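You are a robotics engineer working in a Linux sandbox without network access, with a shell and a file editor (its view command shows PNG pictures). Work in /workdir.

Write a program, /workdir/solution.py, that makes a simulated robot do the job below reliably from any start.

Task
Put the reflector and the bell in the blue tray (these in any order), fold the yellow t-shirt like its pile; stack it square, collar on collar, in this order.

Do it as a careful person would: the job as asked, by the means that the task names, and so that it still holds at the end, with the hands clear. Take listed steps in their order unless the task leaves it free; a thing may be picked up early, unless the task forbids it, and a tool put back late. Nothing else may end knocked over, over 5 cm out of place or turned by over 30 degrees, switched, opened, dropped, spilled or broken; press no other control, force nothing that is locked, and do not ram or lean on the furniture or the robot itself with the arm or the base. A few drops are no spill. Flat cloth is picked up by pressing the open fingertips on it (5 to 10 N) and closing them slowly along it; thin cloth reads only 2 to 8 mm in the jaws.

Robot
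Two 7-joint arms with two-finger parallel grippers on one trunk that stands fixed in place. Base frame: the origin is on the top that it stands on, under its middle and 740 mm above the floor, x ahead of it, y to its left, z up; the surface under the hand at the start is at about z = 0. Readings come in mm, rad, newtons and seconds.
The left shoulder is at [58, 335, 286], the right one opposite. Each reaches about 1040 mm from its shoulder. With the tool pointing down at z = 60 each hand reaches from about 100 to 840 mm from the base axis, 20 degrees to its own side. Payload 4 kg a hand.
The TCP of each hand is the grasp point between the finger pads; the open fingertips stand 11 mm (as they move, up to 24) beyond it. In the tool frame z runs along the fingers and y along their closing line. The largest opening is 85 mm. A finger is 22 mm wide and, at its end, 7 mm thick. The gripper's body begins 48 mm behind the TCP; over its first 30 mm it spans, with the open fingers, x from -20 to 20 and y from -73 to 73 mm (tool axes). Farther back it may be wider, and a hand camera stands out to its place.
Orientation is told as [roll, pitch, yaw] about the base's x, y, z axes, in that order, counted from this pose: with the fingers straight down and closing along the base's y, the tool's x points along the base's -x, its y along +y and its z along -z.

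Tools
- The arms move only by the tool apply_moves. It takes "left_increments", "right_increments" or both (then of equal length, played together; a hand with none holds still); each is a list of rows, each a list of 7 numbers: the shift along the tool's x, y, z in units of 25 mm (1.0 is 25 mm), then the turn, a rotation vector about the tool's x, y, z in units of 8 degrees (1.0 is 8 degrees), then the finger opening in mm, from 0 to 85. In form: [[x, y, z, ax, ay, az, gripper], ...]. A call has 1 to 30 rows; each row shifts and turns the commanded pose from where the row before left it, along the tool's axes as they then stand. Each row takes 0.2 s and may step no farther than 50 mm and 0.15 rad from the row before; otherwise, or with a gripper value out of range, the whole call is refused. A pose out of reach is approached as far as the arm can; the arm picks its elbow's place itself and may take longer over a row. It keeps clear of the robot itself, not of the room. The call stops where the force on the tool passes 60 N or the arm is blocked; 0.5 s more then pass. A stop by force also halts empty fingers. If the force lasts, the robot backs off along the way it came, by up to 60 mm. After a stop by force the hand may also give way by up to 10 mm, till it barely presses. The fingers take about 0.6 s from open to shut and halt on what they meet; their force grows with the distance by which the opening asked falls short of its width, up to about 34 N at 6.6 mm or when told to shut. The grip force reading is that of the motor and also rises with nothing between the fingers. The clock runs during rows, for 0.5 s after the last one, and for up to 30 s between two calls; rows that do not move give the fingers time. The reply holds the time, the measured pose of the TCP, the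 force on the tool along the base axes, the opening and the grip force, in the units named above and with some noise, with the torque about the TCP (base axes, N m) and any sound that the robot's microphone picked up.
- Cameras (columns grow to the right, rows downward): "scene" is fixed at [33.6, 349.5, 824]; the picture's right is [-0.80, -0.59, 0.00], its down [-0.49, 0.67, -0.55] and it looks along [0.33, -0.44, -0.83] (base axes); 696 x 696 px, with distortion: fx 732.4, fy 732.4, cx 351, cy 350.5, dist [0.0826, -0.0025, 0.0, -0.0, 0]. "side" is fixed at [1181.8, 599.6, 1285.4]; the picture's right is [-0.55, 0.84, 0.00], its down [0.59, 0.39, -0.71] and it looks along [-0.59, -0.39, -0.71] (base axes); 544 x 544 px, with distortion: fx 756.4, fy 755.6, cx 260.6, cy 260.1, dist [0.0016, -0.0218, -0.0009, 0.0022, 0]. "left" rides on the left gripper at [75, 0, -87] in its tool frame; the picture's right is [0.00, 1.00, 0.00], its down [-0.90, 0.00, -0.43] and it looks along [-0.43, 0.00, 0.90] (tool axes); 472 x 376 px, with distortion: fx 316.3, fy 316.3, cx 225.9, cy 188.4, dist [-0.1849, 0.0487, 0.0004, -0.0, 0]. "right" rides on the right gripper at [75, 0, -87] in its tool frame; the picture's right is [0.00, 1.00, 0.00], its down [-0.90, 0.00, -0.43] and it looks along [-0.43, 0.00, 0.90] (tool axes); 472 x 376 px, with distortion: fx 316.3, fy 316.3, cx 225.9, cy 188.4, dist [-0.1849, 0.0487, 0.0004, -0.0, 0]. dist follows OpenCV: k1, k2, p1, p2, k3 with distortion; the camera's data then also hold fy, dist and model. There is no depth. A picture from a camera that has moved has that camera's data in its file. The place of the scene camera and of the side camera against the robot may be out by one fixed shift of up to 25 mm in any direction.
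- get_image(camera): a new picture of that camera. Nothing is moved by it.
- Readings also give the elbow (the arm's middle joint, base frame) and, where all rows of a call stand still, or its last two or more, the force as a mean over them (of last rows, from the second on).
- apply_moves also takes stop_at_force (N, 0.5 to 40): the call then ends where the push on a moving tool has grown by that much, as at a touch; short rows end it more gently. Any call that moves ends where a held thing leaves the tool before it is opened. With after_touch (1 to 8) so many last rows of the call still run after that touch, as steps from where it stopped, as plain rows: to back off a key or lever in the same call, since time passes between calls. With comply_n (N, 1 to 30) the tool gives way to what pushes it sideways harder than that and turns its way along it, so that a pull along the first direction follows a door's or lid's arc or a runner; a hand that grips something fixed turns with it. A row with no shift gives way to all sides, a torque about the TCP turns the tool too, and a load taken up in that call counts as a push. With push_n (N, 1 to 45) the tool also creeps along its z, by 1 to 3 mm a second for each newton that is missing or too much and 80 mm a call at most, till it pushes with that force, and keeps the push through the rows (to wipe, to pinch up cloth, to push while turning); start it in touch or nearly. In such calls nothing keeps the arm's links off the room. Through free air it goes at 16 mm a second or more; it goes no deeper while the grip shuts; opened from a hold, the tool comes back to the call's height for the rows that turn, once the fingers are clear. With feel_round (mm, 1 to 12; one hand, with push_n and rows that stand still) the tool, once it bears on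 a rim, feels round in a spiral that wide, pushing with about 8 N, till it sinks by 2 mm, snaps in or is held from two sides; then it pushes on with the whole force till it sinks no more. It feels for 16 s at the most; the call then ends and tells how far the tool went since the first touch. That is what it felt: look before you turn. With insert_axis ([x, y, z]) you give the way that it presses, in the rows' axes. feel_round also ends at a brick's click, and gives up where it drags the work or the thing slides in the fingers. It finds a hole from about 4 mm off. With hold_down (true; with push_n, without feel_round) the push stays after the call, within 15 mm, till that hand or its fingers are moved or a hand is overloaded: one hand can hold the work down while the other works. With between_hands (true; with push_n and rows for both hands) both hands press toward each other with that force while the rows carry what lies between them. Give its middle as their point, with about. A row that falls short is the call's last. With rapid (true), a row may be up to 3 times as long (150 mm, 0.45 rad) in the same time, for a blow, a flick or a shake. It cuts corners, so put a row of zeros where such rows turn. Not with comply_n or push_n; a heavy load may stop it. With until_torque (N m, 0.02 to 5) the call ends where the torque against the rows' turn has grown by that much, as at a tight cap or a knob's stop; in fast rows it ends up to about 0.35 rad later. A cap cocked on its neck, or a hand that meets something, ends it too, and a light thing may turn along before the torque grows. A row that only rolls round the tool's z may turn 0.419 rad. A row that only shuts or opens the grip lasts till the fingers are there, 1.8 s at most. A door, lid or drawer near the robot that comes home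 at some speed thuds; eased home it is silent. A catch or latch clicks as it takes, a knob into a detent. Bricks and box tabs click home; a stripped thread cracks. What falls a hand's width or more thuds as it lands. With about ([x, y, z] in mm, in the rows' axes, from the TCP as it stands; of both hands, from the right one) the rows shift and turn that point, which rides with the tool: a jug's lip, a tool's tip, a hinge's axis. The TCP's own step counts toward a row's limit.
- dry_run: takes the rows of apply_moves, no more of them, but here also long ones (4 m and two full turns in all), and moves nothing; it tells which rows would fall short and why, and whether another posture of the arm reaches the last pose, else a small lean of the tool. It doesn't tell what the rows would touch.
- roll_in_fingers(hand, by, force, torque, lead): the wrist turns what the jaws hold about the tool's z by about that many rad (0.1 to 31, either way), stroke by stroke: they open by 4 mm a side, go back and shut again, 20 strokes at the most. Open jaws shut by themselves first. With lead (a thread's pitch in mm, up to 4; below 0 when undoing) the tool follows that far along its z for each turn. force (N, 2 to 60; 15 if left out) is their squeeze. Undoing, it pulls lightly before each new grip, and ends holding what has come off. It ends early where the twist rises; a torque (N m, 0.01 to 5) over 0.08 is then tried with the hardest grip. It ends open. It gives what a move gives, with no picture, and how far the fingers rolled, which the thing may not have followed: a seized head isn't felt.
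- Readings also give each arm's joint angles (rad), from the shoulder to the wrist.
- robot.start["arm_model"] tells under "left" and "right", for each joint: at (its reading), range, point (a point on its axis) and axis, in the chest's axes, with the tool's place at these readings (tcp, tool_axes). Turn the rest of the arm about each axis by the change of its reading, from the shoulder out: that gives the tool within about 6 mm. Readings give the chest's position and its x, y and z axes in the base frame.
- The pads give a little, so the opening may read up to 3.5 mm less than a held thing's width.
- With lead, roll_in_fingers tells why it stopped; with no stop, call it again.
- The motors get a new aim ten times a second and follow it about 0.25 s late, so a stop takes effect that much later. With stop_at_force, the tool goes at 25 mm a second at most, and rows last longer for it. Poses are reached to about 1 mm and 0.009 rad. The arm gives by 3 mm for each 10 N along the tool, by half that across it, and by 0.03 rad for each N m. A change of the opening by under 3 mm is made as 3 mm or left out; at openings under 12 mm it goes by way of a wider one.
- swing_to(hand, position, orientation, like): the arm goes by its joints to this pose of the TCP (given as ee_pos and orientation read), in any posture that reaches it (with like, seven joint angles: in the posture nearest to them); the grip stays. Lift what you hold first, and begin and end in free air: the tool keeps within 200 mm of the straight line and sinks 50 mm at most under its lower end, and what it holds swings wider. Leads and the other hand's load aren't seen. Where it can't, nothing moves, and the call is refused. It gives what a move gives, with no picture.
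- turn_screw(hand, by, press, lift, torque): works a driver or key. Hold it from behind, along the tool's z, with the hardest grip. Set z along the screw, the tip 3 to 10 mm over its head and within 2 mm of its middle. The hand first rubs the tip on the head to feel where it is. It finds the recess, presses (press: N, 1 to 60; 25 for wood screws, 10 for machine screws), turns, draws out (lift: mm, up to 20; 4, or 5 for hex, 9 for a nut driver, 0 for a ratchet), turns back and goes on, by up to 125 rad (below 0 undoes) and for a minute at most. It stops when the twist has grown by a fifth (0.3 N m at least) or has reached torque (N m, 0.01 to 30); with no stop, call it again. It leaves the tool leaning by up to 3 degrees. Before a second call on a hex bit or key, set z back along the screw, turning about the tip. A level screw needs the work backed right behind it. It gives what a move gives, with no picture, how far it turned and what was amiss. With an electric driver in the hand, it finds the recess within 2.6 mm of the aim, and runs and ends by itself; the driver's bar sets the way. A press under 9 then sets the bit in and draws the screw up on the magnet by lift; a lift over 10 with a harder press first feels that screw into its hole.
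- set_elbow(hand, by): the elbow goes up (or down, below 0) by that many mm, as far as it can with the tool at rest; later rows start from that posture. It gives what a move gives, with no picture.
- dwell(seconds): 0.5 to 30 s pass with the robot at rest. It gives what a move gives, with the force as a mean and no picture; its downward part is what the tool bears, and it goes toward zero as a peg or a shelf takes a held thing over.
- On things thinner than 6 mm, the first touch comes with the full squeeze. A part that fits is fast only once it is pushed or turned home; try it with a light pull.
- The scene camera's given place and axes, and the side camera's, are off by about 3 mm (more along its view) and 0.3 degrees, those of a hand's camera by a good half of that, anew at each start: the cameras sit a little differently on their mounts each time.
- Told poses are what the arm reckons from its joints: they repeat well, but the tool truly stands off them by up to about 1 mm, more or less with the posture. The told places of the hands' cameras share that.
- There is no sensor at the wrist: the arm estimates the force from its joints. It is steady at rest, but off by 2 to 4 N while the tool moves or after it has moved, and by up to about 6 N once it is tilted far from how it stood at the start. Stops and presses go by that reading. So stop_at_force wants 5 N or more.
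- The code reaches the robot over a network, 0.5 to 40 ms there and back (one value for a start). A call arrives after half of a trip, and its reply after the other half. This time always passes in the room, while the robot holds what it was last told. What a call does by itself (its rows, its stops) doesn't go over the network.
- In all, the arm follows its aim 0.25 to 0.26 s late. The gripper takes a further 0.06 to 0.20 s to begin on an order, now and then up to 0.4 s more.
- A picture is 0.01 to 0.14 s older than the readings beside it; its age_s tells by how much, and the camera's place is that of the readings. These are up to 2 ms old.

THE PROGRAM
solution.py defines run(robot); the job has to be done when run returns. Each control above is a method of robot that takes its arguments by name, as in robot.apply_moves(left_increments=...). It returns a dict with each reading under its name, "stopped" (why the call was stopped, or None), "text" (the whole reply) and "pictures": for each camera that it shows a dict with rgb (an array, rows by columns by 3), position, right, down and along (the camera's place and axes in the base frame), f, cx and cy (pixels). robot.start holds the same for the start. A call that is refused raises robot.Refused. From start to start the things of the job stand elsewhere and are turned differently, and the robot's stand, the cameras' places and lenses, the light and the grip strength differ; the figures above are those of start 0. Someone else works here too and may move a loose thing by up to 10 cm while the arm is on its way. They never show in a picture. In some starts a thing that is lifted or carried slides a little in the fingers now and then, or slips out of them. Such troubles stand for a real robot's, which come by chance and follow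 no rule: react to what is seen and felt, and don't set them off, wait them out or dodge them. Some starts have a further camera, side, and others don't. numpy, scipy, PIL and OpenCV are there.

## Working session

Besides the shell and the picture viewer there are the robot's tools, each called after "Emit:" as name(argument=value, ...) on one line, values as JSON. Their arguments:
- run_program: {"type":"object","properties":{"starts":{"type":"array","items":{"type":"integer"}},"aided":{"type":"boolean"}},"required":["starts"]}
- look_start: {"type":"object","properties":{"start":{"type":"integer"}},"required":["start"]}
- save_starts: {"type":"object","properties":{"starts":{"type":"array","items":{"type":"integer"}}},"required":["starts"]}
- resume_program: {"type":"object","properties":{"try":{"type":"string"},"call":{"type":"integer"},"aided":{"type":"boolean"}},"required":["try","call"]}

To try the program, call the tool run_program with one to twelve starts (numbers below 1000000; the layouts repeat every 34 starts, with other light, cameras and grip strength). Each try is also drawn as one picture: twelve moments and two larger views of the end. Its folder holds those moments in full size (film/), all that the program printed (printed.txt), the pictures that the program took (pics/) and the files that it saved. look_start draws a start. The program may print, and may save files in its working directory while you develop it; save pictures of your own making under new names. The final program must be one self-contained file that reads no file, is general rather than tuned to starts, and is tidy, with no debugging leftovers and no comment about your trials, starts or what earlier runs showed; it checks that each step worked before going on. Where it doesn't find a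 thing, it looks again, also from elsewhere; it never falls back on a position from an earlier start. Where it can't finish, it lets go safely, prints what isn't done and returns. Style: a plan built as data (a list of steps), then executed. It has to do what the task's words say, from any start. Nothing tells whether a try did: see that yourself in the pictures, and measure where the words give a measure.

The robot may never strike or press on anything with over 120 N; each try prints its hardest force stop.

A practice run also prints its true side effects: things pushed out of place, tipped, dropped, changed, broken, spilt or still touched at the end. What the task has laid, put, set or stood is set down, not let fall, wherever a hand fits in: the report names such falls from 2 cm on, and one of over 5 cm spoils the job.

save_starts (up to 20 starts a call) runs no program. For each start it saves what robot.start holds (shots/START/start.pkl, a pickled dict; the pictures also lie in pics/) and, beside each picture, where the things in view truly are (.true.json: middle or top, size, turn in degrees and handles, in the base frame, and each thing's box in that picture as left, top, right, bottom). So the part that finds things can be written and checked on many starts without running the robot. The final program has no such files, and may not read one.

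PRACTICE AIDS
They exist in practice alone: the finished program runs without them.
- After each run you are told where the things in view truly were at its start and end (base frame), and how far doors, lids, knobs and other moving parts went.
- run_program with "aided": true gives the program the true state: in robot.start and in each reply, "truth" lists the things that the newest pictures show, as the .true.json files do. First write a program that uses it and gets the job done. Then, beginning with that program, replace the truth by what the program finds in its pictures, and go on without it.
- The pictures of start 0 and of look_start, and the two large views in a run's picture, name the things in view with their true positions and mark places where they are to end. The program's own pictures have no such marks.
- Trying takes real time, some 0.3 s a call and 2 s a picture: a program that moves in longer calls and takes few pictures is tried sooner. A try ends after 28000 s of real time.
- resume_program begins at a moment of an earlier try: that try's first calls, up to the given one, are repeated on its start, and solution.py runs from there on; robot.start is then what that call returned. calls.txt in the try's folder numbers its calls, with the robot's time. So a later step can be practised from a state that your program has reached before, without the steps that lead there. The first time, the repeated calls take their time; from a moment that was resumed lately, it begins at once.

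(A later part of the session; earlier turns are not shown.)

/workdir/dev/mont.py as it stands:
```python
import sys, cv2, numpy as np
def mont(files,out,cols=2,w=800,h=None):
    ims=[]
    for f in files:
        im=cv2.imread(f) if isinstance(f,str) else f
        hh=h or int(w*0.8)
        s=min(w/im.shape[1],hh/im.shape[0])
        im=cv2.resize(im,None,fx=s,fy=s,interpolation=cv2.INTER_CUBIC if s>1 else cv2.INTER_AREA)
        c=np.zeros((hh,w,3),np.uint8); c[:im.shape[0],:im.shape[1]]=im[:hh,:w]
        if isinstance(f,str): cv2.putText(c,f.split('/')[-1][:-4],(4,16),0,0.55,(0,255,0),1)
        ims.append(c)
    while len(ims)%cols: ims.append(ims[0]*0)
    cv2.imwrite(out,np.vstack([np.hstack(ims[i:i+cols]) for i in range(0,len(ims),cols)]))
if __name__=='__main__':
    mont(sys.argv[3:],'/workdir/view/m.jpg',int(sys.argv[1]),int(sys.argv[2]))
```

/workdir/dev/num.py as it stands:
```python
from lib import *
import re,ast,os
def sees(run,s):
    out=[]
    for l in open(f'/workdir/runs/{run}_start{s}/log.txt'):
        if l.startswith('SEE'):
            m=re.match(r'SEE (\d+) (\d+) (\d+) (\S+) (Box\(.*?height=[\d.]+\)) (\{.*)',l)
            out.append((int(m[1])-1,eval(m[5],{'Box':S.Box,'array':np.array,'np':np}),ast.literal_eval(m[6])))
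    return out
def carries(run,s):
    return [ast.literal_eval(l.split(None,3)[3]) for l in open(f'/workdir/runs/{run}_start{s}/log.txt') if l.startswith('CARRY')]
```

```bash
cd /workdir; cat src/i_steps.py src/j_plan.py
```

```text
# ---------------------------------------------------------------- handling the shirt

def backed_off(pose, distance):
    return pose - np.concatenate([distance * tool_axes(pose)[:, 2], np.zeros(3)])


def holding(arms, hands):
    return [hand for hand in hands if 0.8 < arms.width(hand) < 22]


def work_fingers(arms, poses, openings, scoops):
    """Append rows that set the openings in turn; the hands sway by a hair, so that no row waits for the fingers."""
    for opening, sway in itertools.product(openings, (1.2, 0.0)):
        arms.add({hand: opened(pose, opening, scoops[hand]) + [*(sway * heading(pose[3])), 0, 0, 0, 0]
                  for hand, pose in poses.items()}, dict.fromkeys(poses, float(opening)))


def pinch(arms, poses, opening, scoops):
    """Press the open fingertips on the cloth and close them slowly along it; returns the hands that hold it."""
    starts = {hand: opened(pose, opening, scoops[hand]) for hand, pose in poses.items()}
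    arms.pose = arms.measured()
    arms.add({hand: raised(pose, 14) for hand, pose in starts.items()})
    arms.play()
    arms.add(starts, rows=2)
    work_fingers(arms, poses, [*np.arange(opening, 12, -7), 0], scoops)
    arms.play()
    for _ in range(3):
        stuck = [hand for hand in poses if arms.width(hand) > 14]
        if stuck:
            arms.add({hand: raised(arms.pose[hand], 2) for hand in stuck}, rows=3)
            arms.play()
    return holding(arms, poses)


def release(arms, hands):
    work_fingers(arms, {hand: arms.pose[hand] for hand in hands}, [34, 34], dict.fromkeys(hands, (0, 0)))
    arms.add({hand: backed_off(arms.pose[hand], 40) for hand in hands}, step=20)
    arms.lift(hands, max(arms.pose[hand][2] for hand in hands) + 50)


def follow_holding(arms, paths, step):
    """Follow paths that begin where the hands are; if the cloth slips out of one, go to their nearer end."""
    held = holding(arms, paths)
    arms.follow(paths, step)
    if arms.play(exact=False) and holding(arms, paths) == held:
        return True
    off = sum(np.linalg.norm(path[:, :3] - arms.pose[hand][:3], axis=1) for hand, path in paths.items())
    reached = off.argmin()
    if holding(arms, paths):
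        arms.follow({hand: path[reached::-1] if 2 * reached < len(off) - 1 else path[reached:]
                     for hand, path in paths.items()}, step)
        if not arms.play(exact=False):
            set_down(arms)
    return False


def draw_apart(arms, paths, step):
    """Lift the cloth and widen the hands' distance until it is taut; returns the rest of the paths, no wider."""
    spans = np.linalg.norm(paths["left"][:, :2] - paths["right"][:, :2], axis=1)
    if spans[3] - spans[2] < 15:
        return paths
    if not follow_holding(arms, {hand: path[:3] for hand, path in paths.items()}, step):
        return None
    arms.add({hand: path[3] for hand, path in paths.items()})
    taut = not arms.play(exact=False, stop_at_force=7)
    span = np.linalg.norm(arms.pose["left"][:2] - arms.pose["right"][:2]) - 12 if taut else np.inf
    narrower = np.zeros_like(paths["left"])
    narrower[:, :2] = over(spans - span)[:, None] / 2 * unit(paths["left"][:, :2] - paths["right"][:, :2])
    return {hand: (path - SIDE[hand] * narrower)[3:] for hand, path in paths.items()}


def carry_cloth(scene, options, step=ROW_SHIFT, hang=False, enough=2):
    """Pinch the cloth, carry it along the easiest of the tracks and let go; tells whether it came along."""
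    arms = scene.arms
    paths, cost, tracks = easiest(options, arms.limits)
    if cost > 1.5 * TOO_TIGHT:
        raise Setback("the shirt is out of reach")
    opening, goals = max(track.opening for track in tracks.values()), {}
    for hand, path in paths.items():
        path[0] = resting_on(path[0])
        above = in_free_air(raised(opened(path[0], opening, tracks[hand].scoop), 20), path[0, 2] + 70)
        goals[hand] = eased(hand, above, arms.limits)
    resting = {OTHER[hand]: arms.aside(OTHER[hand], paths[hand]) for hand in paths if len(paths) == 1}
    arms.travel({**resting, **goals}, dict.fromkeys(paths, opening))
    scene.cloth = None
    pinched = pinch(arms, {hand: path[0] for hand, path in paths.items()}, opening,
                    {hand: track.scoop for hand, track in tracks.items()})
    carried = len(pinched) >= min(enough, len(paths))
    if carried:
        rest = draw_apart(arms, paths, step) if hang else paths
        carried = rest is not None and follow_holding(arms, rest, step)
    scene.held = [arms.pose[hand][:2] for hand in paths]
    release(arms, paths)
    return carried


def see_shirt(scene, z=5.0):
    """Look at the shirt where it is expected, and from elsewhere until all of its outline has been seen."""
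    views, attempts = [], iter(range(5))
    while scene.cloth is None:
        if next(attempts, None) is None:
            raise Setback("the shirt is not in sight")
        if scene.shirt is None:
            overview(scene)
            scene.shirt = spot_shirt(scene)
            continue
        outline = grown(scene.shirt, 25).corners()
        points = evenly(np.concatenate([outline, outline[:1]]), 90)
        points = scene.shirt.middle + 0.9 * (points - scene.shirt.middle)
        try:
            views.append(look_at(scene.arms, np.column_stack([points, 0 * points[:, 0]]), nearest=400, avoid=views))
            cloth = Cloth(views, scene.shirt.middle, z, scene.things["pile"])
        except Setback:
            scene.shirt = None
            continue
        scene.shirt = cloth.box
        if cloth.hidden < 10 or len(views) > 2:
            scene.cloth = cloth
    return scene.cloth


def expect(scene, frame, low, high, half_width):
    scene.shirt = Box(frame.point((low + high) / 2), frame.angle, high - low, 2 * half_width, 110.0)


def within_reach(scene, cloth, wished, depth=2.0):
    """The place on the cloth nearest to a wished one where the fingers find table and room."""
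    places = cloth.sheet.xy[cloth.distances < -depth]
    places = places[(scene.table.distance(places) < -12) & (room(scene, places) > 20)]
    if not len(places):
        raise Setback("the shirt cannot be reached")
    nearest = places[np.linalg.norm(places - wished, axis=1).argmin()]
    return wished if np.linalg.norm(nearest - wished) < cloth.sheet.cell else nearest


def hem_pinches(scene, cloth, corners):
    """Where to take the hem by two corners, in their order."""
    line = unit(corners[0].place - corners[1].place)
    inward = across(line) * np.sign(across(line) @ (corners[0].inward + corners[1].inward))
    return [within_reach(scene, cloth, corner.place + EDGE_INSET * inward - sign * CORNER_INSET * line)
            for corner, sign in zip(corners, (1, -1))]


def left_first(scene, corners):
    return sorted(corners, key=lambda corner: -scene.place.local(corner.place)[1])


def turn_over(scene, cloth):
    """Swap the hands on the hem, by way of setting it down crosswise, and spread the shirt on its other face."""
    pinches = hem_pinches(scene, cloth, cloth.corners_at(scene.frame.point(0, np.array([BODY_HALF, -BODY_HALF]))))
    if carry_cloth(scene, [crosswise_tracks(scene, pinches, side) for side in (1, -1)], hang=True):
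        expect(scene, scene.place, 20, 350, 170)
        cloth = see_shirt(scene)
        swapped = cloth.corners_at(scene.held[::-1])
        if count_near(swapped, scene.held) == 2:
            carry_cloth(scene, [spreading_tracks(scene, hem_pinches(scene, cloth, swapped))], hang=True)


def transfer(scene, packet, goal, flip, enough=2):
    """Carry the packet to a place, and note whether it lies on the pile then; tells whether all went as planned."""
    options = [transfer_tracks(packet, goal, flip, short) for short in (-25, -5, 15)]
    carried = carry_cloth(scene, options, step=35, enough=enough)
    pile, (left, right) = scene.things["pile"], scene.held
    scene.stacked = None
    if pile.distance((left + right) / 2) < 20:
        axis = across(unit(left - right)) * -np.sign(np.cos(pile.angle))
        middle = (left + right) / 2 + (packet.length / 2 - PACKET_BITE) * axis
        scene.shirt, scene.stacked = None, Box(middle, bearing(axis), packet.length, packet.width, pile.height)
    return carried


def take_off_pile(scene):
    """Bring the packet back to the table, and let it fall open by lifting its shoulders."""
    place = scene.place
    if not transfer(scene, scene.stacked, Box(place.point(220), place.angle + np.pi, 0, 0), flip=False, enough=1):
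        raise Setback("the shirt did not come off the pile")
    expect(scene, place, 90, 350, 110)
    cloth = see_shirt(scene, 14.0)
    along = place.local(cloth.edge)[:, 0].min() + 28
    pinches = [within_reach(scene, cloth, place.point(along, 68 * SIDE[hand]), 6) for hand in HANDS]
    span = np.linalg.norm(pinches[0] - pinches[1]) + 8
    carry_cloth(scene, [opening_tracks(scene, pinches, span, SHOULDER_DROP)], hang=True)
    expect(scene, place, 0, SHIRT_LENGTH, BODY_HALF)


def spread_shirt(scene):
    """Lay the shirt out flat, front down: first by two far corners, to free the hem, then by the hem."""
    scene.place = scene.place or choose_frame(scene)
    if scene.stacked:
        take_off_pile(scene)
    for _ in range(9):
        cloth = see_shirt(scene)
        scene.frame = cloth.spread_frame(scene.place, scene.table)
        if scene.frame and not cloth.shows_print(scene.frame):
            return
        hem = cloth.hem(scene.held)
        if scene.frame:
            turn_over(scene, cloth)
        elif hem:
            carry_cloth(scene, [spreading_tracks(scene, hem_pinches(scene, cloth, left_first(scene, hem)))], hang=True)
        else:
            corners = sorted(cloth.far_corners(scene.held)[0], key=lambda corner: -corner.place[1])
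            pinches = [within_reach(scene, cloth, corner.inside(14)) for corner in corners]
            carry_cloth(scene, [opening_tracks(scene, pinches, CUFF_SPAN, CUFF_DROP)], hang=True)
        expect(scene, scene.place, 0, SHIRT_LENGTH, CUFF[1])
    raise Setback("the shirt does not lie flat")


def sleeve_pinch(scene, side):
    """The place (along, aside) nearest to the tip of a sleeve that sticks out, or None."""
    places = scene.cloth.sheet.xy[scene.cloth.distances < -9]
    local = scene.frame.local(places) * [1, side]
    free = ((scene.table.distance(places) < -16) & (room(scene, places) > 38)
            & (local[:, 0] > 250) & (local[:, 1] > SHOULDER_HALF + 22))
    return local[free][(local[free] @ [0.7, 1.0]).argmax()] if free.any() else None


def fold_side(scene, side):
    """Fold one side of the shirt, with its sleeve, over onto the back; again, if a part stays out."""
    frame = scene.frame
    for _ in range(4):
        cloth = see_shirt(scene, 7.0)
        edge, sleeve = cloth.sides(frame, 20, 60)[side], sleeve_pinch(scene, side)
        sleeves = [] if sleeve is None else [sleeve_track(frame, side, *sleeve)]
        if edge > HEM_HALF + 35:
            hems = hem_tracks(frame, side, cloth.ends(frame, 70)[0], edge)
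            carry_cloth(scene, [shared for hem in hems for shared in either_way(sleeves + [hem])], step=35)
        elif sleeves:
            carry_cloth(scene, either_way(sleeves), step=35)
        else:
            return
    raise Rumpled("the shirt's side does not stay folded")


def fold_half(scene):
    """Bring the hem up toward the shoulders."""
    frame, cloth = scene.frame, see_shirt(scene, 7.0)
    low, high = cloth.sides(frame, 25, 90), cloth.sides(frame, 290, 350)
    if not (125 < low[1] + low[-1] < 200 and 155 < high[1] + high[-1] < 208):
        raise Rumpled("the folded sides do not leave the width of the pile")
    hem, chest = (frame.point(along, (sides[1] - sides[-1]) / 2)
                  for along, sides in ((cloth.ends(frame, 50)[0], low), (320, high)))
    scene.frame = frame = Box(hem, bearing(chest - hem), 0, 0)
    edge = frame.local([within_reach(scene, cloth, frame.point(6, side * STRIP_GRIP)) for side in (1, -1)])
    if not carry_cloth(scene, either_way(half_tracks(frame, edge + [STRIP_BITE - 6, 0]))):
        raise Setback("the hem did not come along")
    expect(scene, frame, SHIRT_LENGTH - PACKET_LENGTH - 20, SHIRT_LENGTH + 20, SHOULDER_HALF + 20)


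def stack(scene):
    """Turn the packet over onto the pile, collar on collar."""
    frame, cloth = scene.frame, see_shirt(scene, 14.0)
    fold, end = cloth.ends(frame, 50)
    aside = frame.local(cloth.sheet.xy[cloth.mask])[:, 1]
    length = SHIRT_LENGTH - fold
    if abs(length - PACKET_LENGTH) > 28 or end > SHIRT_LENGTH + 25 or np.ptp(aside) > PILE_SIZE[1] + 35:
        raise Rumpled("the packet does not have the size of the pile")
    packet = Box(frame.point(fold + length / 2, aside.mean()), frame.angle, length, 2 * SHOULDER_HALF)
    if not transfer(scene, packet, scene.locate("pile"), flip=True) and not scene.stacked:
        raise Setback("the packet did not come along")


def stroke(scene, place, shift, opening, turn=0.0):
    """Press the open fingertips lightly on the stack and draw them a little way; the upper layers go along."""
    arms, pile = scene.arms, scene.things["pile"]
    points = np.array([at_height(pile.point(*xy), pile.height + 6) for xy in (place, np.add(place, shift))])
    track = Track(points, pile.angle + bearing(across(shift)), 30, 1e3, np.array([0, turn]), rolls=0.0)
    paths, cost, _ = easiest([{hand: track} for hand in HANDS], arms.limits)
    (hand, (start, end)), = paths.items()
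    if cost > TOO_TIGHT:
        return
    arms.travel({hand: eased(hand, raised(start, 85), arms.limits), OTHER[hand]: arms.aside(OTHER[hand], paths[hand])},
                {hand: opening})
    arms.add({hand: raised(start, 40)})
    arms.play()
    height = lower(arms, hand, start, 5)
    arms.add({hand: arms.pose[hand]}, rows=3)
    arms.add({hand: raised(end, height)}, step=6)
    arms.play(exact=False, push_n=4)
    arms.lift([hand], CLEAR_HEIGHT, step=25)


def inspect_stack(scene):
    """How far the shirt's neck and chest are off their places, and how far it juts out over the pile's edges."""
    pile, views = scene.things["pile"], []
    half = np.array([pile.length, pile.width]) / 2
    patch = pile.point(*np.transpose(list(itertools.product(np.linspace(-1.25, 1.25, 6), repeat=2)) * half))
    for sign in (1, -1):
        views.append(look_at(scene.arms, np.column_stack([patch, np.full(len(patch), pile.height)]), nearest=380,
                             aim=at_height(pile.point(*(sign * half)), pile.height)))
    fronts = [front for front in (find_front(view, pile) for view in views) if front]
    if not fronts:
        raise Rumpled("the shirt on the pile does not show its front")
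    neck, chest = np.mean(fronts, 0) - [(half[0], 0), (half[0] - NECK_TO_PRINT, 0)]
    outlines = [pile.local(Cloth([view], pile.middle, pile.height).edge) for view in views]
    juts = []
    for axis, sign in itertools.product((0, 1), (1, -1)):
        nearest = np.argmin([abs(sign * pile.local(view.position)[axis] - half[axis]) for view in views])
        juts.append((sign * outlines[nearest][:, axis]).max() - half[axis])
    return neck, chest, np.array(juts)


def smooth(scene):
    """Stroke the crease that the fingers have left out toward the fold and toward the collar."""
    stroke(scene, (-100, 0), (-14, 0), OPEN)
    stroke(scene, (0, 0), (14, 0), OPEN)


def square_up(scene):
    """Shift the collar of the shirt on the pile until it lies square."""
    for tries_left in (2, 1, 0):
        neck, chest, juts = inspect_stack(scene)
        if abs(neck[1]) < 13 or not tries_left:
            break
        shift = -np.clip(0.85 * neck[1], -30, 30)
        stroke(scene, (50, 0.7 * neck[1] + 52 * np.sign(shift)), (0, shift), 50.0, shift / 170)
    if abs(neck[1]) > 20 or np.abs(chest).max() > 25 or juts.max() > 22:
        raise Rumpled("the shirt does not lie square on the pile")


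def keep_in_tray(scene):
    """Make sure that the small things have stayed in the tray."""
    for name in SMALL_THINGS:
        put_in_tray(scene, name)


def clear_hands(scene):
    scene.arms.go_home()
# ---------------------------------------------------------------- the plan

@dataclass
class Step:
    aim: str
    action: callable
    arguments: tuple = ()
    needs_shape: bool = False   # whether the step builds on the shape that the shirt was given before


SPREAD = Step("spread the shirt out, front down", spread_shirt)
PLAN = [
    Step("look over the table", survey),
    *(Step(f"put the {name} in the tray", put_in_tray, (name,)) for name in SMALL_THINGS),
    SPREAD,
    Step("fold the shirt's left side in", fold_side, (1,), needs_shape=True),
    Step("fold the shirt's right side in", fold_side, (-1,), needs_shape=True),
    Step("fold the shirt in half", fold_half, needs_shape=True),
    Step("stack the shirt on its pile", stack, needs_shape=True),
    Step("smooth the shirt", smooth, needs_shape=True),
    Step("have the shirt lie square on its pile", square_up, needs_shape=True),
    Step("check the things in the tray", keep_in_tray),
    Step("take the hands clear", clear_hands),
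]
TRIES_PER_STEP, FRESH_STARTS = 4, 4


def carry_out(scene, step):
    """Try a step until it has worked; returns what kept it from working, or None."""
    problem = None
    for _ in range(TRIES_PER_STEP):
        try:
            return step.action(scene, *step.arguments)
        except Setback as setback:
            problem = setback
        with contextlib.suppress(Setback):
            let_go(scene.arms)
        if isinstance(problem, Rumpled) and step.needs_shape:
            break
    return problem


def run(robot):
    scene, index, fresh_starts = Scene(robot), 0, 0
    while index < len(PLAN):
        step = PLAN[index]
        problem = carry_out(scene, step)
        if not problem:
            index += 1
        elif step.needs_shape and fresh_starts < FRESH_STARTS:
            index, fresh_starts = PLAN.index(SPREAD), fresh_starts + 1
        else:
            print(f"Stopped, as {problem}. Not done:", "; ".join(step.aim for step in PLAN[index:-1]))
            with contextlib.suppress(Setback):
                clear_hands(scene)
            return
    print("The job is done.")
```

```bash
cd /workdir; cat dev/build.sh dev/hooks.py dev/x8.py dev/ed.py; ls dev; ls
```

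```text
#!/bin/bash
# usage: build.sh extra.py [src files glob]
cd /workdir; out=solution.py; : > $out
for f in ${SRC:-src/*.py} "$@"; do cat $f >> $out; printf '\n\n' >> $out; done
python3 - <<'P'
s=open('/workdir/solution.py').read().rstrip()+'\n'; open('/workdir/solution.py','w').write(s); compile(s,'solution.py','exec'); print(len(s.splitlines()),'lines')
P
# ---- experiment
import os, time, pickle
START=int(os.getcwd().split('start')[-1]); VAR=START//34
LOG=open('log.txt','w')
def log(*a): print(*a,file=LOG,flush=True)
_call=Arms.call
def call(self,control,**k):
    t0=time.time(); _call(self,control,**k); r=self.reading
    dev=[np.round(np.linalg.norm(posture(h,pose_from_reading(h,r))[2][14]-r[h+'_elbow'])) for h in HANDS]
    log(self.robot.n,control,'t %.1f real %.0f'%(r['time'],time.time()-t0),r['stopped'],[(h[0],r[h+'_ee_pos'],r[h+'_ft_force'],r[h+'_gripper_width']) for h in HANDS],'elb',*dev)
    if 'reach' in r['text'] or 'block' in str(r['stopped']): log('   TEXT',repr([l for l in r['text'].split('\n') if 'reach' in l or 'short' in l]),[r[h+'_joint angles'] for h in HANDS])
Arms.call=call
TRUTH={}
class Rob:
    def __init__(s,r): s.r=r; s.start=r.start; s.Refused=r.Refused; s.n=0; s.note(r.start)
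    def note(s,x):
        for t in x.get('truth',[]):
            if not (t['name'].startswith('folded') and t['centre'][2]<20): TRUTH[t['name']]=t
    def __getattr__(s,n):
        def f(**k):
            x=getattr(s.r,n)(**k); s.note(x); s.n+=1; return x
        return f
_snap=snap; VIEWS=[]
def snap(arms,hand,*a,**k):
    v=_snap(arms,hand,*a,**k); VIEWS.append(v)
    pickle.dump(dict(v.__dict__,hand=hand,truth=dict(TRUTH)),open('v%03d.pkl'%len(VIEWS),'wb')); log('VIEW',len(VIEWS),hand); return v
_see=see_shirt
def see_shirt(scene,*a,**k):
    c=_see(scene,*a,**k); log('SEE',len(VIEWS),scene.arms.robot.n,round(c.area),c.hidden,scene.frame or scene.place,TRUTH.get('yellow t-shirt',{})); return c
_easiest=easiest
_carry=carry_cloth
def carry_cloth(scene,options,*a,**k):
    p,c,_=_easiest(options,scene.arms.limits)
    log('CARRY',scene.arms.robot.n,round(c,1),{h:np.round(np.r_[q[0,:3],np.degrees(q[0,3:]),q[-1,:3],np.degrees(q[-1,3:])]).tolist() for h,q in p.items()})
    D=lambda v: v.__dict__ if isinstance(v,Box) else v
    pickle.dump(dict(table=D(scene.table),shirt=D(scene.shirt),frame=D(scene.frame),place=D(scene.place),fixed=[b.__dict__ for b in scene.fixed],things={n:b.__dict__ for n,b in scene.things.items()}),open('state%03d.pkl'%scene.arms.robot.n,'wb'))
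    r=_carry(scene,options,*a,**k); log('CARRIED',r)
    if not r: print('LOST',end=' ')
    return r
_pinch=pinch
def pinch(arms,poses,*a,**k):
    r=_pinch(arms,poses,*a,**k); print([arms.width(h) for h in poses],end=' '); return r
_see2=see_shirt
def see_shirt(scene,*a,**k): return scene.cloth or _see2(scene,*a,**k)
def shirt(): T=TRUTH.get('yellow t-shirt',{}); return {k:T.get(k) for k in ('neck','own_corners','top_z')}
_inspect=inspect_stack
def inspect_stack(scene):
    r=_inspect(scene)
    log('INSPECT',len(VIEWS),*[np.round(x).tolist() for x in r],shirt(),TRUTH.get('folded yellow t-shirt')); print('| neck,chest,juts',*[np.round(x).tolist() for x in r],'top',shirt()['top_z'],end=' ')
    return r
_stroke=stroke
def stroke(scene,*a,**k):
    log('STROKE',scene.arms.robot.n,a); _stroke(scene,*a,**k)
_sq=square_up
def square_up(scene):
    inspect_stack(scene)
    moves=[((-96,0),(-16,0),OPEN),((5,0),(16,0),OPEN)]
    if VAR%2: moves=moves[::-1]
    stroke(scene,*moves[0]); inspect_stack(scene); stroke(scene,*moves[1])
    _sq(scene)
for st in PLAN:
    if st.action.__name__=='square_up': st.action=square_up
PLAN[-2:]=PLAN[-1:]
_co=carry_out
def carry_out(scene,step):
    f=step.action
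    def g(*a):
        try: return f(*a)
        except Setback as e: print('SETBACK',f.__name__,e); log('SETBACK',type(e).__name__,e); raise
    log('STEP',step.aim); return _co(scene,Step(step.aim,g,step.arguments,step.needs_shape))
_run=run
def run(robot):
    _run(Rob(robot)); log('END',len(VIEWS),TRUTH)
FRESH_STARTS=0; TRIES_PER_STEP=3
def sub(f,a,b):
    f='/workdir/src/'+f; s=open(f).read(); assert s.count(a)==1,(f,a,s.count(a)); open(f,'w').write(s.replace(a,b))
def between(f,a,b,new):
    f='/workdir/src/'+f; s=open(f).read(); i=s.index(a); j=s.index(b,i) if b else len(s); open(f,'w').write(s[:i]+new+s[j:])
base0.py
base1.py
body.py
build.sh
cal.py
chain.py
e1.py
e2.py
e3.py
e4.py
ed.py
exp.json
final.py
frames.pkl
fw.py
geo.pkl
geo.py
hang.py
hf.py
hooks.py
hp.py
ins.py
lib.py
maps.py
marks.py
mock.py
mock5.py
mont.py
num.py
ob.py
overview.py
own.py
piles.pkl
pk.py
pr.py
pr2.py
pr3.py
rec.py
rect.py
replay.py
rg.py
sc.py
sp.py
st.py
stages.py
t.py
t1.py
t2.py
t3.pkl
t3.py
t4.py
t58.py
t_close.py
t_find.py
t_model.py
t_mosaic.py
tc.py
tp.py
tt.py
tv.py
util.py
vv.py
widths.py
x1.py
x2.py
x3.py
x4.py
x5.py
x6.py
x7.py
x8.py
z2.py
z3.py
zoom.py
dev
pics
runs
shots
solution.py
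src
src_v17
src_v18
src_v21
start0
view
```

```bash
cd /workdir; cat dev/rec.py dev/lib.py; ls runs; ls runs/* | head -50; ls runs/*018* 
```

```text
# rec.py RUN starts: the views of the later spreading steps with the pinches that followed
from num import *
run=sys.argv[1]; W=int(os.environ.get('W',220)); C=int(os.environ.get('C',8)); ims=[]
for s in sys.argv[2:]:
    V=views(run,s); L=open(f'/workdir/runs/{run}_start{s}/log.txt').read().split('\n'); on=False; n=0; cur=None; E=iter(sees(run,s)); k0=len(ims)
    for l in L:
        if l.startswith('STEP'): n+=l.startswith('STEP spread'); on=l.startswith('STEP spread') and n>int(os.environ.get('SKIP',1))
        if l.startswith('SEE'):
            k,fr,T=next(E)
            if on:
                sh=S.Sheet.around(np.array(T['centre'][:2]),330,660/W); cur=np.ascontiguousarray(V[k].top(sh,8.)[0]); ims.append(cur)
                for j,p in enumerate(T['own_corners']+[T['neck']]): dot(cur,sh,p[:2],[(255,0,0),(255,0,0),(255,255,255),(255,255,255),(0,255,0)][j],2)
                text(cur,f"{s} {T['lies_open']}",s=.45,at=(3,12))
        if on and cur is not None and l.startswith('CARRY '):
            for q in ast.literal_eval(l.split(None,3)[3]).values(): cv2.circle(cur,tuple(map(int,px(sh,q[:2]))),5,(0,0,255),1)
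        if on and cur is not None and (l.startswith('CARRIED False') or l.startswith('SETBACK')): text(cur,'X' if l[0]=='C' else l[-22:],s=.4,at=(3,W-5-14*(l[0]=='C')))
show(ims,C,W,W)
import sys, glob, pickle, types, numpy as np, cv2
sys.path.insert(0,'/workdir/dev')
from mont import mont
S=types.ModuleType('sol'); sys.modules['sol']=S
for f in sorted(glob.glob('/workdir/src/*.py')): exec(compile(open(f).read(),f,'exec'),S.__dict__)
def views(run,s):
    out=[]
    for f in sorted(glob.glob(f'/workdir/runs/{run}_start{s}/v*.pkl')):
        v=S.View.__new__(S.View); v.__dict__.update(pickle.load(open(f,'rb'))); out.append(v)
    return out
def show(ims,cols,w,h=None): mont([np.ascontiguousarray(i[...,::-1]) for i in ims],'/workdir/view/m.jpg',cols,w,h)
def px(sheet,xy): 
    c=(np.asarray(xy)[...,:2]-sheet.low)/sheet.cell; return np.round(c[...,::-1]).astype(np.int32)
def poly(im,sheet,xy,col=(0,255,0),closed=True,th=1): cv2.polylines(im,[px(sheet,xy)],closed,col,th)
def dot(im,sheet,xy,col=(255,0,0),r=3): cv2.circle(im,tuple(map(int,px(sheet,xy))),r,col,-1)
def text(im,t,at=(5,20),s=.6): cv2.putText(im,str(t),at,0,s,(0,255,0),2 if s>.5 else 1)
def geo(L):
    g=pickle.load(open('/workdir/dev/geo.pkl','rb'))[L]
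    sc=types.SimpleNamespace(table=S.Box(**g['table']),fixed=[S.Box(**b) for b in g['fixed']],things={k:S.Box(**g[k]) for k in ('tray','pile')},cuffs=g['cuffs'],heap=g['heap'])
    sc.arms=types.SimpleNamespace(limits=S.Limits(sc.fixed+list(sc.things.values()))); return sc
def draw(sc,L=''):
    sh=S.Sheet((-200,-900),(1000,900),5.); im=np.zeros(sh.shape+(3,),np.uint8)
    cv2.fillPoly(im,[px(sh,sc.table.corners())],(110,75,50))
    for b in sc.fixed: poly(im,sh,b.corners(),(255,255,255))
    cv2.fillPoly(im,[px(sh,sc.things['tray'].corners())],(0,60,200)); cv2.fillPoly(im,[px(sh,sc.things['pile'].corners())],(200,170,0))
    dot(im,sh,sc.things['pile'].point(100),(0,0,0))
    for c in ((0,0),(60,330),(60,-330)): dot(im,sh,c,(200,200,200),10)
    poly(im,sh,sc.cuffs,(255,0,255),False); text(im,L); return im,sh
003_start0
004_start0
004_start22
005_start14
006_start0
006_start14
007_start1
007_start10
007_start14
007_start16
008_start1
008_start112
008_start14
008_start16
008_start35
008_start43
008_start48
008_start50
008_start78
008_start82
008_start84
008_start9
009_start0
009_start11
009_start12
009_start17
009_start18
009_start2
009_start20
009_start25
009_start3
009_start4
009_start6
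009_start7
010_start39
010_start42
010_start43
010_start47
010_start48
010_start49
010_start53
010_start55
010_start56
010_start57
010_start58
010_start60
011_start35
011_start44
011_start45
011_start50
011_start58
011_start61
011_start62
011_start63
011_start64
011_start65
011_start66
011_start67
012_start101
012_start118
012_start68
012_start70
012_start71
012_start74
012_start75
012_start79
012_start81
012_start85
012_start88
012_start92
013_start136
013_start137
013_start138
013_start142
013_start149
013_start156
013_start170
013_start171
013_start172
013_start176
013_start183
013_start190
014_start172
015_start12
015_start3
015_start6
016_start172
017_start204
017_start212
017_start215
017_start217
017_start226
017_start230
017_start239
017_start240
017_start244
017_start257
017_start258
017_start270
018_start272
018_start279
018_start280
018_start285
018_start298
018_start304
018_start308
018_start312
018_start317
018_start323
018_start326
018_start328
019_start285
020_start272
021_start340
021_start353
021_start362
021_start376
021_start382
021_start402
021_start413
021_start418
021_start434
021_start449
021_start457
021_start461
022_start477
022_start480
022_start487
022_start496
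022_start500
022_start508
022_start513
022_start519
022_start524
022_start525
022_start531
022_start536
runs/003_start0:
calls.txt
film
film.png
h1.pkl
h2.pkl
high.pkl
pics
pile.pkl
printed.txt
solution.py
top.pkl
top2.pkl

runs/004_start0:
calls.txt
film
film.png
h1.pkl
h2.pkl
p1.pkl
p2.pkl
pics
printed.txt
solution.py

runs/004_start22:
calls.txt
film
film.png
h1.pkl
h2.pkl
p1.pkl
p2.pkl
pics
printed.txt
solution.py

runs/005_start14:
calls.txt
film
film.png
pics
printed.txt
solution.py

runs/006_start0:
calls.txt
film
film.png
runs/018_start272:
calls.txt
film
film.png
log.txt
pics
printed.txt
solution.py
state050.pkl
state061.pkl
state068.pkl
state077.pkl
state084.pkl
state092.pkl
state112.pkl
state132.pkl
state153.pkl
state171.pkl
state177.pkl
state186.pkl
state194.pkl
state201.pkl
state209.pkl
state219.pkl
state226.pkl
state233.pkl
state241.pkl
state247.pkl
state254.pkl
state262.pkl
state282.pkl
state302.pkl
v001.pkl
v002.pkl
v003.pkl
v004.pkl
v005.pkl
v006.pkl
v007.pkl
v008.pkl
v009.pkl
v010.pkl
v011.pkl
v012.pkl
v013.pkl
v014.pkl
v015.pkl
v016.pkl
v017.pkl
v018.pkl
v019.pkl
v020.pkl
v021.pkl
v022.pkl
v023.pkl
v024.pkl
v025.pkl
v026.pkl
v027.pkl
v028.pkl
v029.pkl
v030.pkl
v031.pkl
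v032.pkl
v033.pkl
v034.pkl
v035.pkl
v036.pkl
v037.pkl
v038.pkl
v039.pkl
v040.pkl
v041.pkl
v042.pkl
v043.pkl
v044.pkl
v045.pkl
v046.pkl
v047.pkl
v048.pkl
v049.pkl
v050.pkl
v051.pkl
v052.pkl
v053.pkl
v054.pkl
v055.pkl
v056.pkl

runs/018_start279:
calls.txt
film
film.png
log.txt
pics
printed.txt
solution.py
state047.pkl
state055.pkl
state065.pkl
state073.pkl
state081.pkl
state089.pkl
state109.pkl
state129.pkl
state150.pkl
state171.pkl
state177.pkl
state187.pkl
state194.pkl
state205.pkl
state213.pkl
state222.pkl
state230.pkl
state239.pkl
state249.pkl
state257.pkl
state264.pkl
state274.pkl
state294.pkl
state314.pkl
v001.pkl
v002.pkl
v003.pkl
v004.pkl
v005.pkl
v006.pkl
v007.pkl
v008.pkl
v009.pkl
v010.pkl
v011.pkl
v012.pkl
v013.pkl
v014.pkl
v015.pkl
v016.pkl
v017.pkl
v018.pkl
v019.pkl
v020.pkl
v021.pkl
v022.pkl
v023.pkl
v024.pkl
v025.pkl
v026.pkl
v027.pkl
v028.pkl
v029.pkl
v030.pkl
v031.pkl
v032.pkl
v033.pkl
v034.pkl
v035.pkl
v036.pkl
v037.pkl
v038.pkl
v039.pkl
v040.pkl
v041.pkl
v042.pkl
v043.pkl
v044.pkl
v045.pkl
v046.pkl
v047.pkl
v048.pkl
v049.pkl
v050.pkl
v051.pkl
v052.pkl
v053.pkl
v054.pkl
v055.pkl
v056.pkl
v057.pkl
v058.pkl
v059.pkl

runs/018_start280:
calls.txt
film
film.png
log.txt
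pics
printed.txt
solution.py
state048.pkl
state058.pkl
state068.pkl
state077.pkl
state083.pkl
state093.pkl
state113.pkl
state133.pkl
state154.pkl
state172.pkl
state179.pkl
state187.pkl
state197.pkl
state206.pkl
state218.pkl
state225.pkl
state231.pkl
state243.pkl
state253.pkl
state260.pkl
state271.pkl
state280.pkl
state300.pkl
state320.pkl
v001.pkl
v002.pkl
v003.pkl
v004.pkl
v005.pkl
v006.pkl
v007.pkl
v008.pkl
v009.pkl
v010.pkl
v011.pkl
v012.pkl
v013.pkl
v014.pkl
v015.pkl
v016.pkl
v017.pkl
v018.pkl
v019.pkl
v020.pkl
v021.pkl
v022.pkl
v023.pkl
v024.pkl
v025.pkl
v026.pkl
v027.pkl
v028.pkl
v029.pkl
v030.pkl
v031.pkl
v032.pkl
v033.pkl
v034.pkl
v035.pkl
v036.pkl
v037.pkl
v038.pkl
v039.pkl
v040.pkl
v041.pkl
v042.pkl
v043.pkl
v044.pkl
v045.pkl
v046.pkl
v047.pkl
v048.pkl
v049.pkl
v050.pkl
v051.pkl
v052.pkl
v053.pkl
v054.pkl
v055.pkl
v056.pkl
v057.pkl
v058.pkl
v059.pkl
v060.pkl

runs/018_start285:
calls.txt
film
film.png
log.txt
pics
printed.txt
solution.py
state060.pkl
state068.pkl
state076.pkl
state081.pkl
state087.pkl
state094.pkl
state102.pkl
state122.pkl
state142.pkl
state147.pkl
state167.pkl
state172.pkl
state177.pkl
state178.pkl
state196.pkl
state202.pkl
state211.pkl
state223.pkl
state234.pkl
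state240.pkl
state249.pkl
state255.pkl
state265.pkl
state271.pkl
state277.pkl
state285.pkl
state305.pkl
state310.pkl
state315.pkl
state320.pkl
v001.pkl
v002.pkl
v003.pkl
v004.pkl
v005.pkl
v006.pkl
v007.pkl
v008.pkl
v009.pkl
v010.pkl
v011.pkl
v012.pkl
v013.pkl
v014.pkl
v015.pkl
v016.pkl
v017.pkl
v018.pkl
v019.pkl
v020.pkl
v021.pkl
v022.pkl
v023.pkl
v024.pkl
v025.pkl
v026.pkl
v027.pkl
v028.pkl
v029.pkl
v030.pkl
v031.pkl
v032.pkl
v033.pkl
v034.pkl
v035.pkl
v036.pkl
v037.pkl
v038.pkl
v039.pkl
v040.pkl
v041.pkl
v042.pkl
v043.pkl
v044.pkl
v045.pkl
v046.pkl
v047.pkl
v048.pkl
v049.pkl
v050.pkl
v051.pkl
v052.pkl
v053.pkl
v054.pkl
v055.pkl
v056.pkl
v057.pkl
v058.pkl
v059.pkl
v060.pkl
v061.pkl
v062.pkl
v063.pkl
v064.pkl
v065.pkl
v066.pkl
v067.pkl

runs/018_start298:
calls.txt
film
film.png
log.txt
pics
printed.txt
solution.py
state049.pkl
state058.pkl
state065.pkl
state075.pkl
state082.pkl
state088.pkl
state096.pkl
v001.pkl
v002.pkl
v003.pkl
v004.pkl
v005.pkl
v006.pkl
v007.pkl
v008.pkl
v009.pkl
v010.pkl
v011.pkl
v012.pkl
v013.pkl
v014.pkl
v015.pkl
v016.pkl
v017.pkl
v018.pkl
v019.pkl
v020.pkl
v021.pkl
v022.pkl
v023.pkl
v024.pkl
v025.pkl
v026.pkl
v027.pkl
v028.pkl
v029.pkl
v030.pkl
v031.pkl
v032.pkl
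v033.pkl
v034.pkl
v035.pkl
v036.pkl
v037.pkl
v038.pkl
v039.pkl
v040.pkl
v041.pkl
v042.pkl
v043.pkl
v044.pkl
v045.pkl
v046.pkl
v047.pkl
v048.pkl
v049.pkl
v050.pkl
v051.pkl
v052.pkl
v053.pkl
v054.pkl
v055.pkl
v056.pkl
v057.pkl
v058.pkl
v059.pkl
v060.pkl
v061.pkl
v062.pkl
v063.pkl
v064.pkl
v065.pkl
v066.pkl
v067.pkl
v068.pkl
v069.pkl
v070.pkl
v071.pkl
v072.pkl
v073.pkl
v074.pkl
v075.pkl
v076.pkl
v077.pkl
v078.pkl
v079.pkl
v080.pkl
v081.pkl
v082.pkl
v083.pkl
v084.pkl
v085.pkl
v086.pkl
v087.pkl
v088.pkl
v089.pkl
v090.pkl
v091.pkl
v092.pkl
v093.pkl
v094.pkl
v095.pkl
v096.pkl
v097.pkl
v098.pkl
v099.pkl
v100.pkl
v101.pkl
v102.pkl
v103.pkl
v104.pkl
v105.pkl
v106.pkl
v107.pkl
v108.pkl
v109.pkl
v110.pkl
v111.pkl
v112.pkl
v113.pkl
v114.pkl
v115.pkl
v116.pkl
v117.pkl
v118.pkl
v119.pkl
v120.pkl
v121.pkl
v122.pkl
v123.pkl
v124.pkl
v125.pkl
v126.pkl
v127.pkl
v128.pkl
v129.pkl
v130.pkl
v131.pkl
v132.pkl
v133.pkl
v134.pkl
v135.pkl
v136.pkl
v137.pkl
v138.pkl
v139.pkl
v140.pkl
v141.pkl
v142.pkl
v143.pkl
v144.pkl
v145.pkl
v146.pkl
v147.pkl
v148.pkl
v149.pkl
v150.pkl
v151.pkl
v152.pkl
v153.pkl
v154.pkl
v155.pkl
v156.pkl
v157.pkl
v158.pkl
v159.pkl
v160.pkl
v161.pkl
v162.pkl
v163.pkl
v164.pkl
v165.pkl
v166.pkl
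v167.pkl
v168.pkl
v169.pkl
v170.pkl
v171.pkl
v172.pkl
v173.pkl
v174.pkl
v175.pkl
v176.pkl
v177.pkl
v178.pkl
v179.pkl
v180.pkl
v181.pkl
v182.pkl
v183.pkl
v184.pkl
v185.pkl
v186.pkl
v187.pkl
v188.pkl
v189.pkl
v190.pkl
v191.pkl
v192.pkl
v193.pkl
v194.pkl
v195.pkl
v196.pkl

runs/018_start304:
calls.txt
film
film.png
log.txt
pics
printed.txt
solution.py
state048.pkl
state064.pkl
state073.pkl
state083.pkl
state089.pkl
state098.pkl
state118.pkl
state138.pkl
state159.pkl
state180.pkl
state186.pkl
state205.pkl
state216.pkl
state226.pkl
state232.pkl
state242.pkl
state250.pkl
state260.pkl
state268.pkl
state274.pkl
state282.pkl
state302.pkl
state322.pkl
v001.pkl
v002.pkl
v003.pkl
v004.pkl
v005.pkl
v006.pkl
v007.pkl
v008.pkl
v009.pkl
v010.pkl
v011.pkl
v012.pkl
v013.pkl
v014.pkl
v015.pkl
v016.pkl
v017.pkl
v018.pkl
v019.pkl
v020.pkl
v021.pkl
v022.pkl
v023.pkl
v024.pkl
v025.pkl
v026.pkl
v027.pkl
v028.pkl
v029.pkl
v030.pkl
v031.pkl
v032.pkl
v033.pkl
v034.pkl
v035.pkl
v036.pkl
v037.pkl
v038.pkl
v039.pkl
v040.pkl
v041.pkl
v042.pkl
v043.pkl
v044.pkl
v045.pkl
v046.pkl
v047.pkl
v048.pkl
v049.pkl
v050.pkl
v051.pkl
v052.pkl
v053.pkl
v054.pkl
v055.pkl
v056.pkl
v057.pkl

runs/018_start308:
calls.txt
film
film.png
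log.txt
pics
printed.txt
solution.py
state048.pkl
state057.pkl
state067.pkl
state077.pkl
state084.pkl
state093.pkl
state113.pkl
state133.pkl
state154.pkl
state172.pkl
state178.pkl
state188.pkl
state197.pkl
state204.pkl
state213.pkl
state221.pkl
state227.pkl
state234.pkl
state242.pkl
state262.pkl
state282.pkl
v001.pkl
v002.pkl
v003.pkl
v004.pkl
v005.pkl
v006.pkl
v007.pkl
v008.pkl
v009.pkl
v010.pkl
v011.pkl
v012.pkl
v013.pkl
v014.pkl
v015.pkl
v016.pkl
v017.pkl
v018.pkl
v019.pkl
v020.pkl
v021.pkl
v022.pkl
v023.pkl
v024.pkl
v025.pkl
v026.pkl
v027.pkl
v028.pkl
v029.pkl
v030.pkl
v031.pkl
v032.pkl
v033.pkl
v034.pkl
v035.pkl
v036.pkl
v037.pkl
v038.pkl
v039.pkl
v040.pkl
v041.pkl
v042.pkl
v043.pkl
v044.pkl
v045.pkl
v046.pkl
v047.pkl
v048.pkl
v049.pkl
v050.pkl
v051.pkl

runs/018_start312:
calls.txt
film
film.png
log.txt
pics
printed.txt
solution.py
state059.pkl
state071.pkl
state080.pkl
state084.pkl
state095.pkl
state106.pkl
state117.pkl
state125.pkl
state134.pkl
state142.pkl
state150.pkl
state157.pkl
state164.pkl
state172.pkl
state176.pkl
state183.pkl
state192.pkl
state200.pkl
state206.pkl
state214.pkl
state221.pkl
state230.pkl
state239.pkl
state247.pkl
state254.pkl
state262.pkl
state269.pkl
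state277.pkl
state283.pkl
state290.pkl
v001.pkl
v002.pkl
v003.pkl
v004.pkl
v005.pkl
v006.pkl
v007.pkl
v008.pkl
v009.pkl
v010.pkl
v011.pkl
v012.pkl
v013.pkl
v014.pkl
v015.pkl
v016.pkl
v017.pkl
v018.pkl
v019.pkl
v020.pkl
v021.pkl
v022.pkl
v023.pkl
v024.pkl
v025.pkl
v026.pkl
v027.pkl
v028.pkl
v029.pkl
v030.pkl
v031.pkl
v032.pkl
v033.pkl
v034.pkl
v035.pkl
v036.pkl
v037.pkl
v038.pkl
v039.pkl
v040.pkl
v041.pkl
v042.pkl
v043.pkl
v044.pkl
v045.pkl
v046.pkl
v047.pkl
v048.pkl
v049.pkl
v050.pkl
v051.pkl
v052.pkl
v053.pkl
v054.pkl
v055.pkl
v056.pkl
v057.pkl
v058.pkl

runs/018_start317:
calls.txt
film
film.png
log.txt
pics
printed.txt
solution.py
state053.pkl
state061.pkl
state069.pkl
state073.pkl
state080.pkl
state087.pkl
state091.pkl
state098.pkl
state105.pkl
state110.pkl
state114.pkl
state119.pkl
state126.pkl
state135.pkl
v001.pkl
v002.pkl
v003.pkl
v004.pkl
v005.pkl
v006.pkl
v007.pkl
v008.pkl
v009.pkl
v010.pkl
v011.pkl
v012.pkl
v013.pkl
v014.pkl
v015.pkl
v016.pkl
v017.pkl
v018.pkl
v019.pkl
v020.pkl
v021.pkl
v022.pkl
v023.pkl
v024.pkl
v025.pkl
v026.pkl
v027.pkl
v028.pkl
v029.pkl
v030.pkl
v031.pkl
v032.pkl

runs/018_start323:
calls.txt
film
film.png
log.txt
pics
printed.txt
solution.py
state047.pkl
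state055.pkl
state064.pkl
state072.pkl
state078.pkl
state088.pkl
state108.pkl
state128.pkl
state149.pkl
state167.pkl
state174.pkl
state183.pkl
state191.pkl
state201.pkl
state209.pkl
state217.pkl
state227.pkl
state234.pkl
state240.pkl
state249.pkl
state256.pkl
state260.pkl
state269.pkl
state276.pkl
state285.pkl
state291.pkl
state297.pkl
state307.pkl
state327.pkl
state347.pkl
v001.pkl
v002.pkl
v003.pkl
v004.pkl
v005.pkl
v006.pkl
v007.pkl
v008.pkl
v009.pkl
v010.pkl
v011.pkl
v012.pkl
v013.pkl
v014.pkl
v015.pkl
v016.pkl
v017.pkl
v018.pkl
v019.pkl
v020.pkl
v021.pkl
v022.pkl
v023.pkl
v024.pkl
v025.pkl
v026.pkl
v027.pkl
v028.pkl
v029.pkl
v030.pkl
v031.pkl
v032.pkl
v033.pkl
v034.pkl
v035.pkl
v036.pkl
v037.pkl
v038.pkl
v039.pkl
v040.pkl
v041.pkl
v042.pkl
v043.pkl
v044.pkl
v045.pkl
v046.pkl
v047.pkl
v048.pkl
v049.pkl
v050.pkl
v051.pkl
v052.pkl
v053.pkl
v054.pkl
v055.pkl
v056.pkl
v057.pkl
v058.pkl
v059.pkl
v060.pkl
v061.pkl
v062.pkl
v063.pkl
v064.pkl
v065.pkl
v066.pkl
v067.pkl

runs/018_start326:
calls.txt
film
film.png
log.txt
pics
printed.txt
solution.py
state059.pkl
state067.pkl
state075.pkl
state082.pkl
state088.pkl
state096.pkl
state116.pkl
state136.pkl
state157.pkl
state175.pkl
state183.pkl
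state191.pkl
state199.pkl
state206.pkl
state218.pkl
state229.pkl
state233.pkl
state241.pkl
state248.pkl
state261.pkl
state276.pkl
state286.pkl
state290.pkl
state294.pkl
state307.pkl
v001.pkl
v002.pkl
v003.pkl
v004.pkl
v005.pkl
v006.pkl
v007.pkl
v008.pkl
v009.pkl
v010.pkl
v011.pkl
v012.pkl
v013.pkl
v014.pkl
v015.pkl
v016.pkl
v017.pkl
v018.pkl
v019.pkl
v020.pkl
v021.pkl
v022.pkl
v023.pkl
v024.pkl
v025.pkl
v026.pkl
v027.pkl
v028.pkl
v029.pkl
v030.pkl
v031.pkl
v032.pkl
v033.pkl
v034.pkl
v035.pkl
v036.pkl
v037.pkl
v038.pkl
v039.pkl
v040.pkl
v041.pkl
v042.pkl
v043.pkl
v044.pkl
v045.pkl
v046.pkl
v047.pkl
v048.pkl
v049.pkl
v050.pkl
v051.pkl
v052.pkl
v053.pkl
v054.pkl
v055.pkl
v056.pkl
v057.pkl

runs/018_start328:
calls.txt
film
film.png
log.txt
pics
printed.txt
solution.py
state047.pkl
state058.pkl
state067.pkl
state074.pkl
state080.pkl
state088.pkl
state108.pkl
state128.pkl
state149.pkl
state167.pkl
state174.pkl
v001.pkl
v002.pkl
v003.pkl
v004.pkl
v005.pkl
v006.pkl
v007.pkl
v008.pkl
v009.pkl
v010.pkl
v011.pkl
v012.pkl
v013.pkl
v014.pkl
v015.pkl
v016.pkl
v017.pkl
v018.pkl
v019.pkl
v020.pkl
v021.pkl
v022.pkl
v023.pkl
v024.pkl
v025.pkl
v026.pkl
v027.pkl
v028.pkl
v029.pkl
v030.pkl
v031.pkl
v032.pkl
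v033.pkl
v034.pkl
v035.pkl
v036.pkl
v037.pkl
v038.pkl
v039.pkl
v040.pkl
v041.pkl
v042.pkl
v043.pkl
v044.pkl
v045.pkl
v046.pkl
v047.pkl
v048.pkl
v049.pkl
v050.pkl
v051.pkl
v052.pkl
v053.pkl
v054.pkl
v055.pkl
v056.pkl
v057.pkl
v058.pkl
v059.pkl
v060.pkl
v061.pkl
v062.pkl
v063.pkl
v064.pkl
v065.pkl
v066.pkl
v067.pkl
v068.pkl
v069.pkl
v070.pkl
v071.pkl
v072.pkl
v073.pkl
v074.pkl
v075.pkl
v076.pkl
v077.pkl
v078.pkl
v079.pkl
v080.pkl
v081.pkl
v082.pkl
v083.pkl
v084.pkl
v085.pkl
v086.pkl
v087.pkl
v088.pkl
v089.pkl
v090.pkl
v091.pkl
v092.pkl
v093.pkl
v094.pkl
v095.pkl
v096.pkl
v097.pkl
v098.pkl
v099.pkl
v100.pkl
```

```bash
cd /workdir/dev; export OMP_NUM_THREADS=1; W=200 C=9 python3 rec.py 018 272 279 280 304 308 323 2>&1 | tail -3
```

```text
(no output)
```

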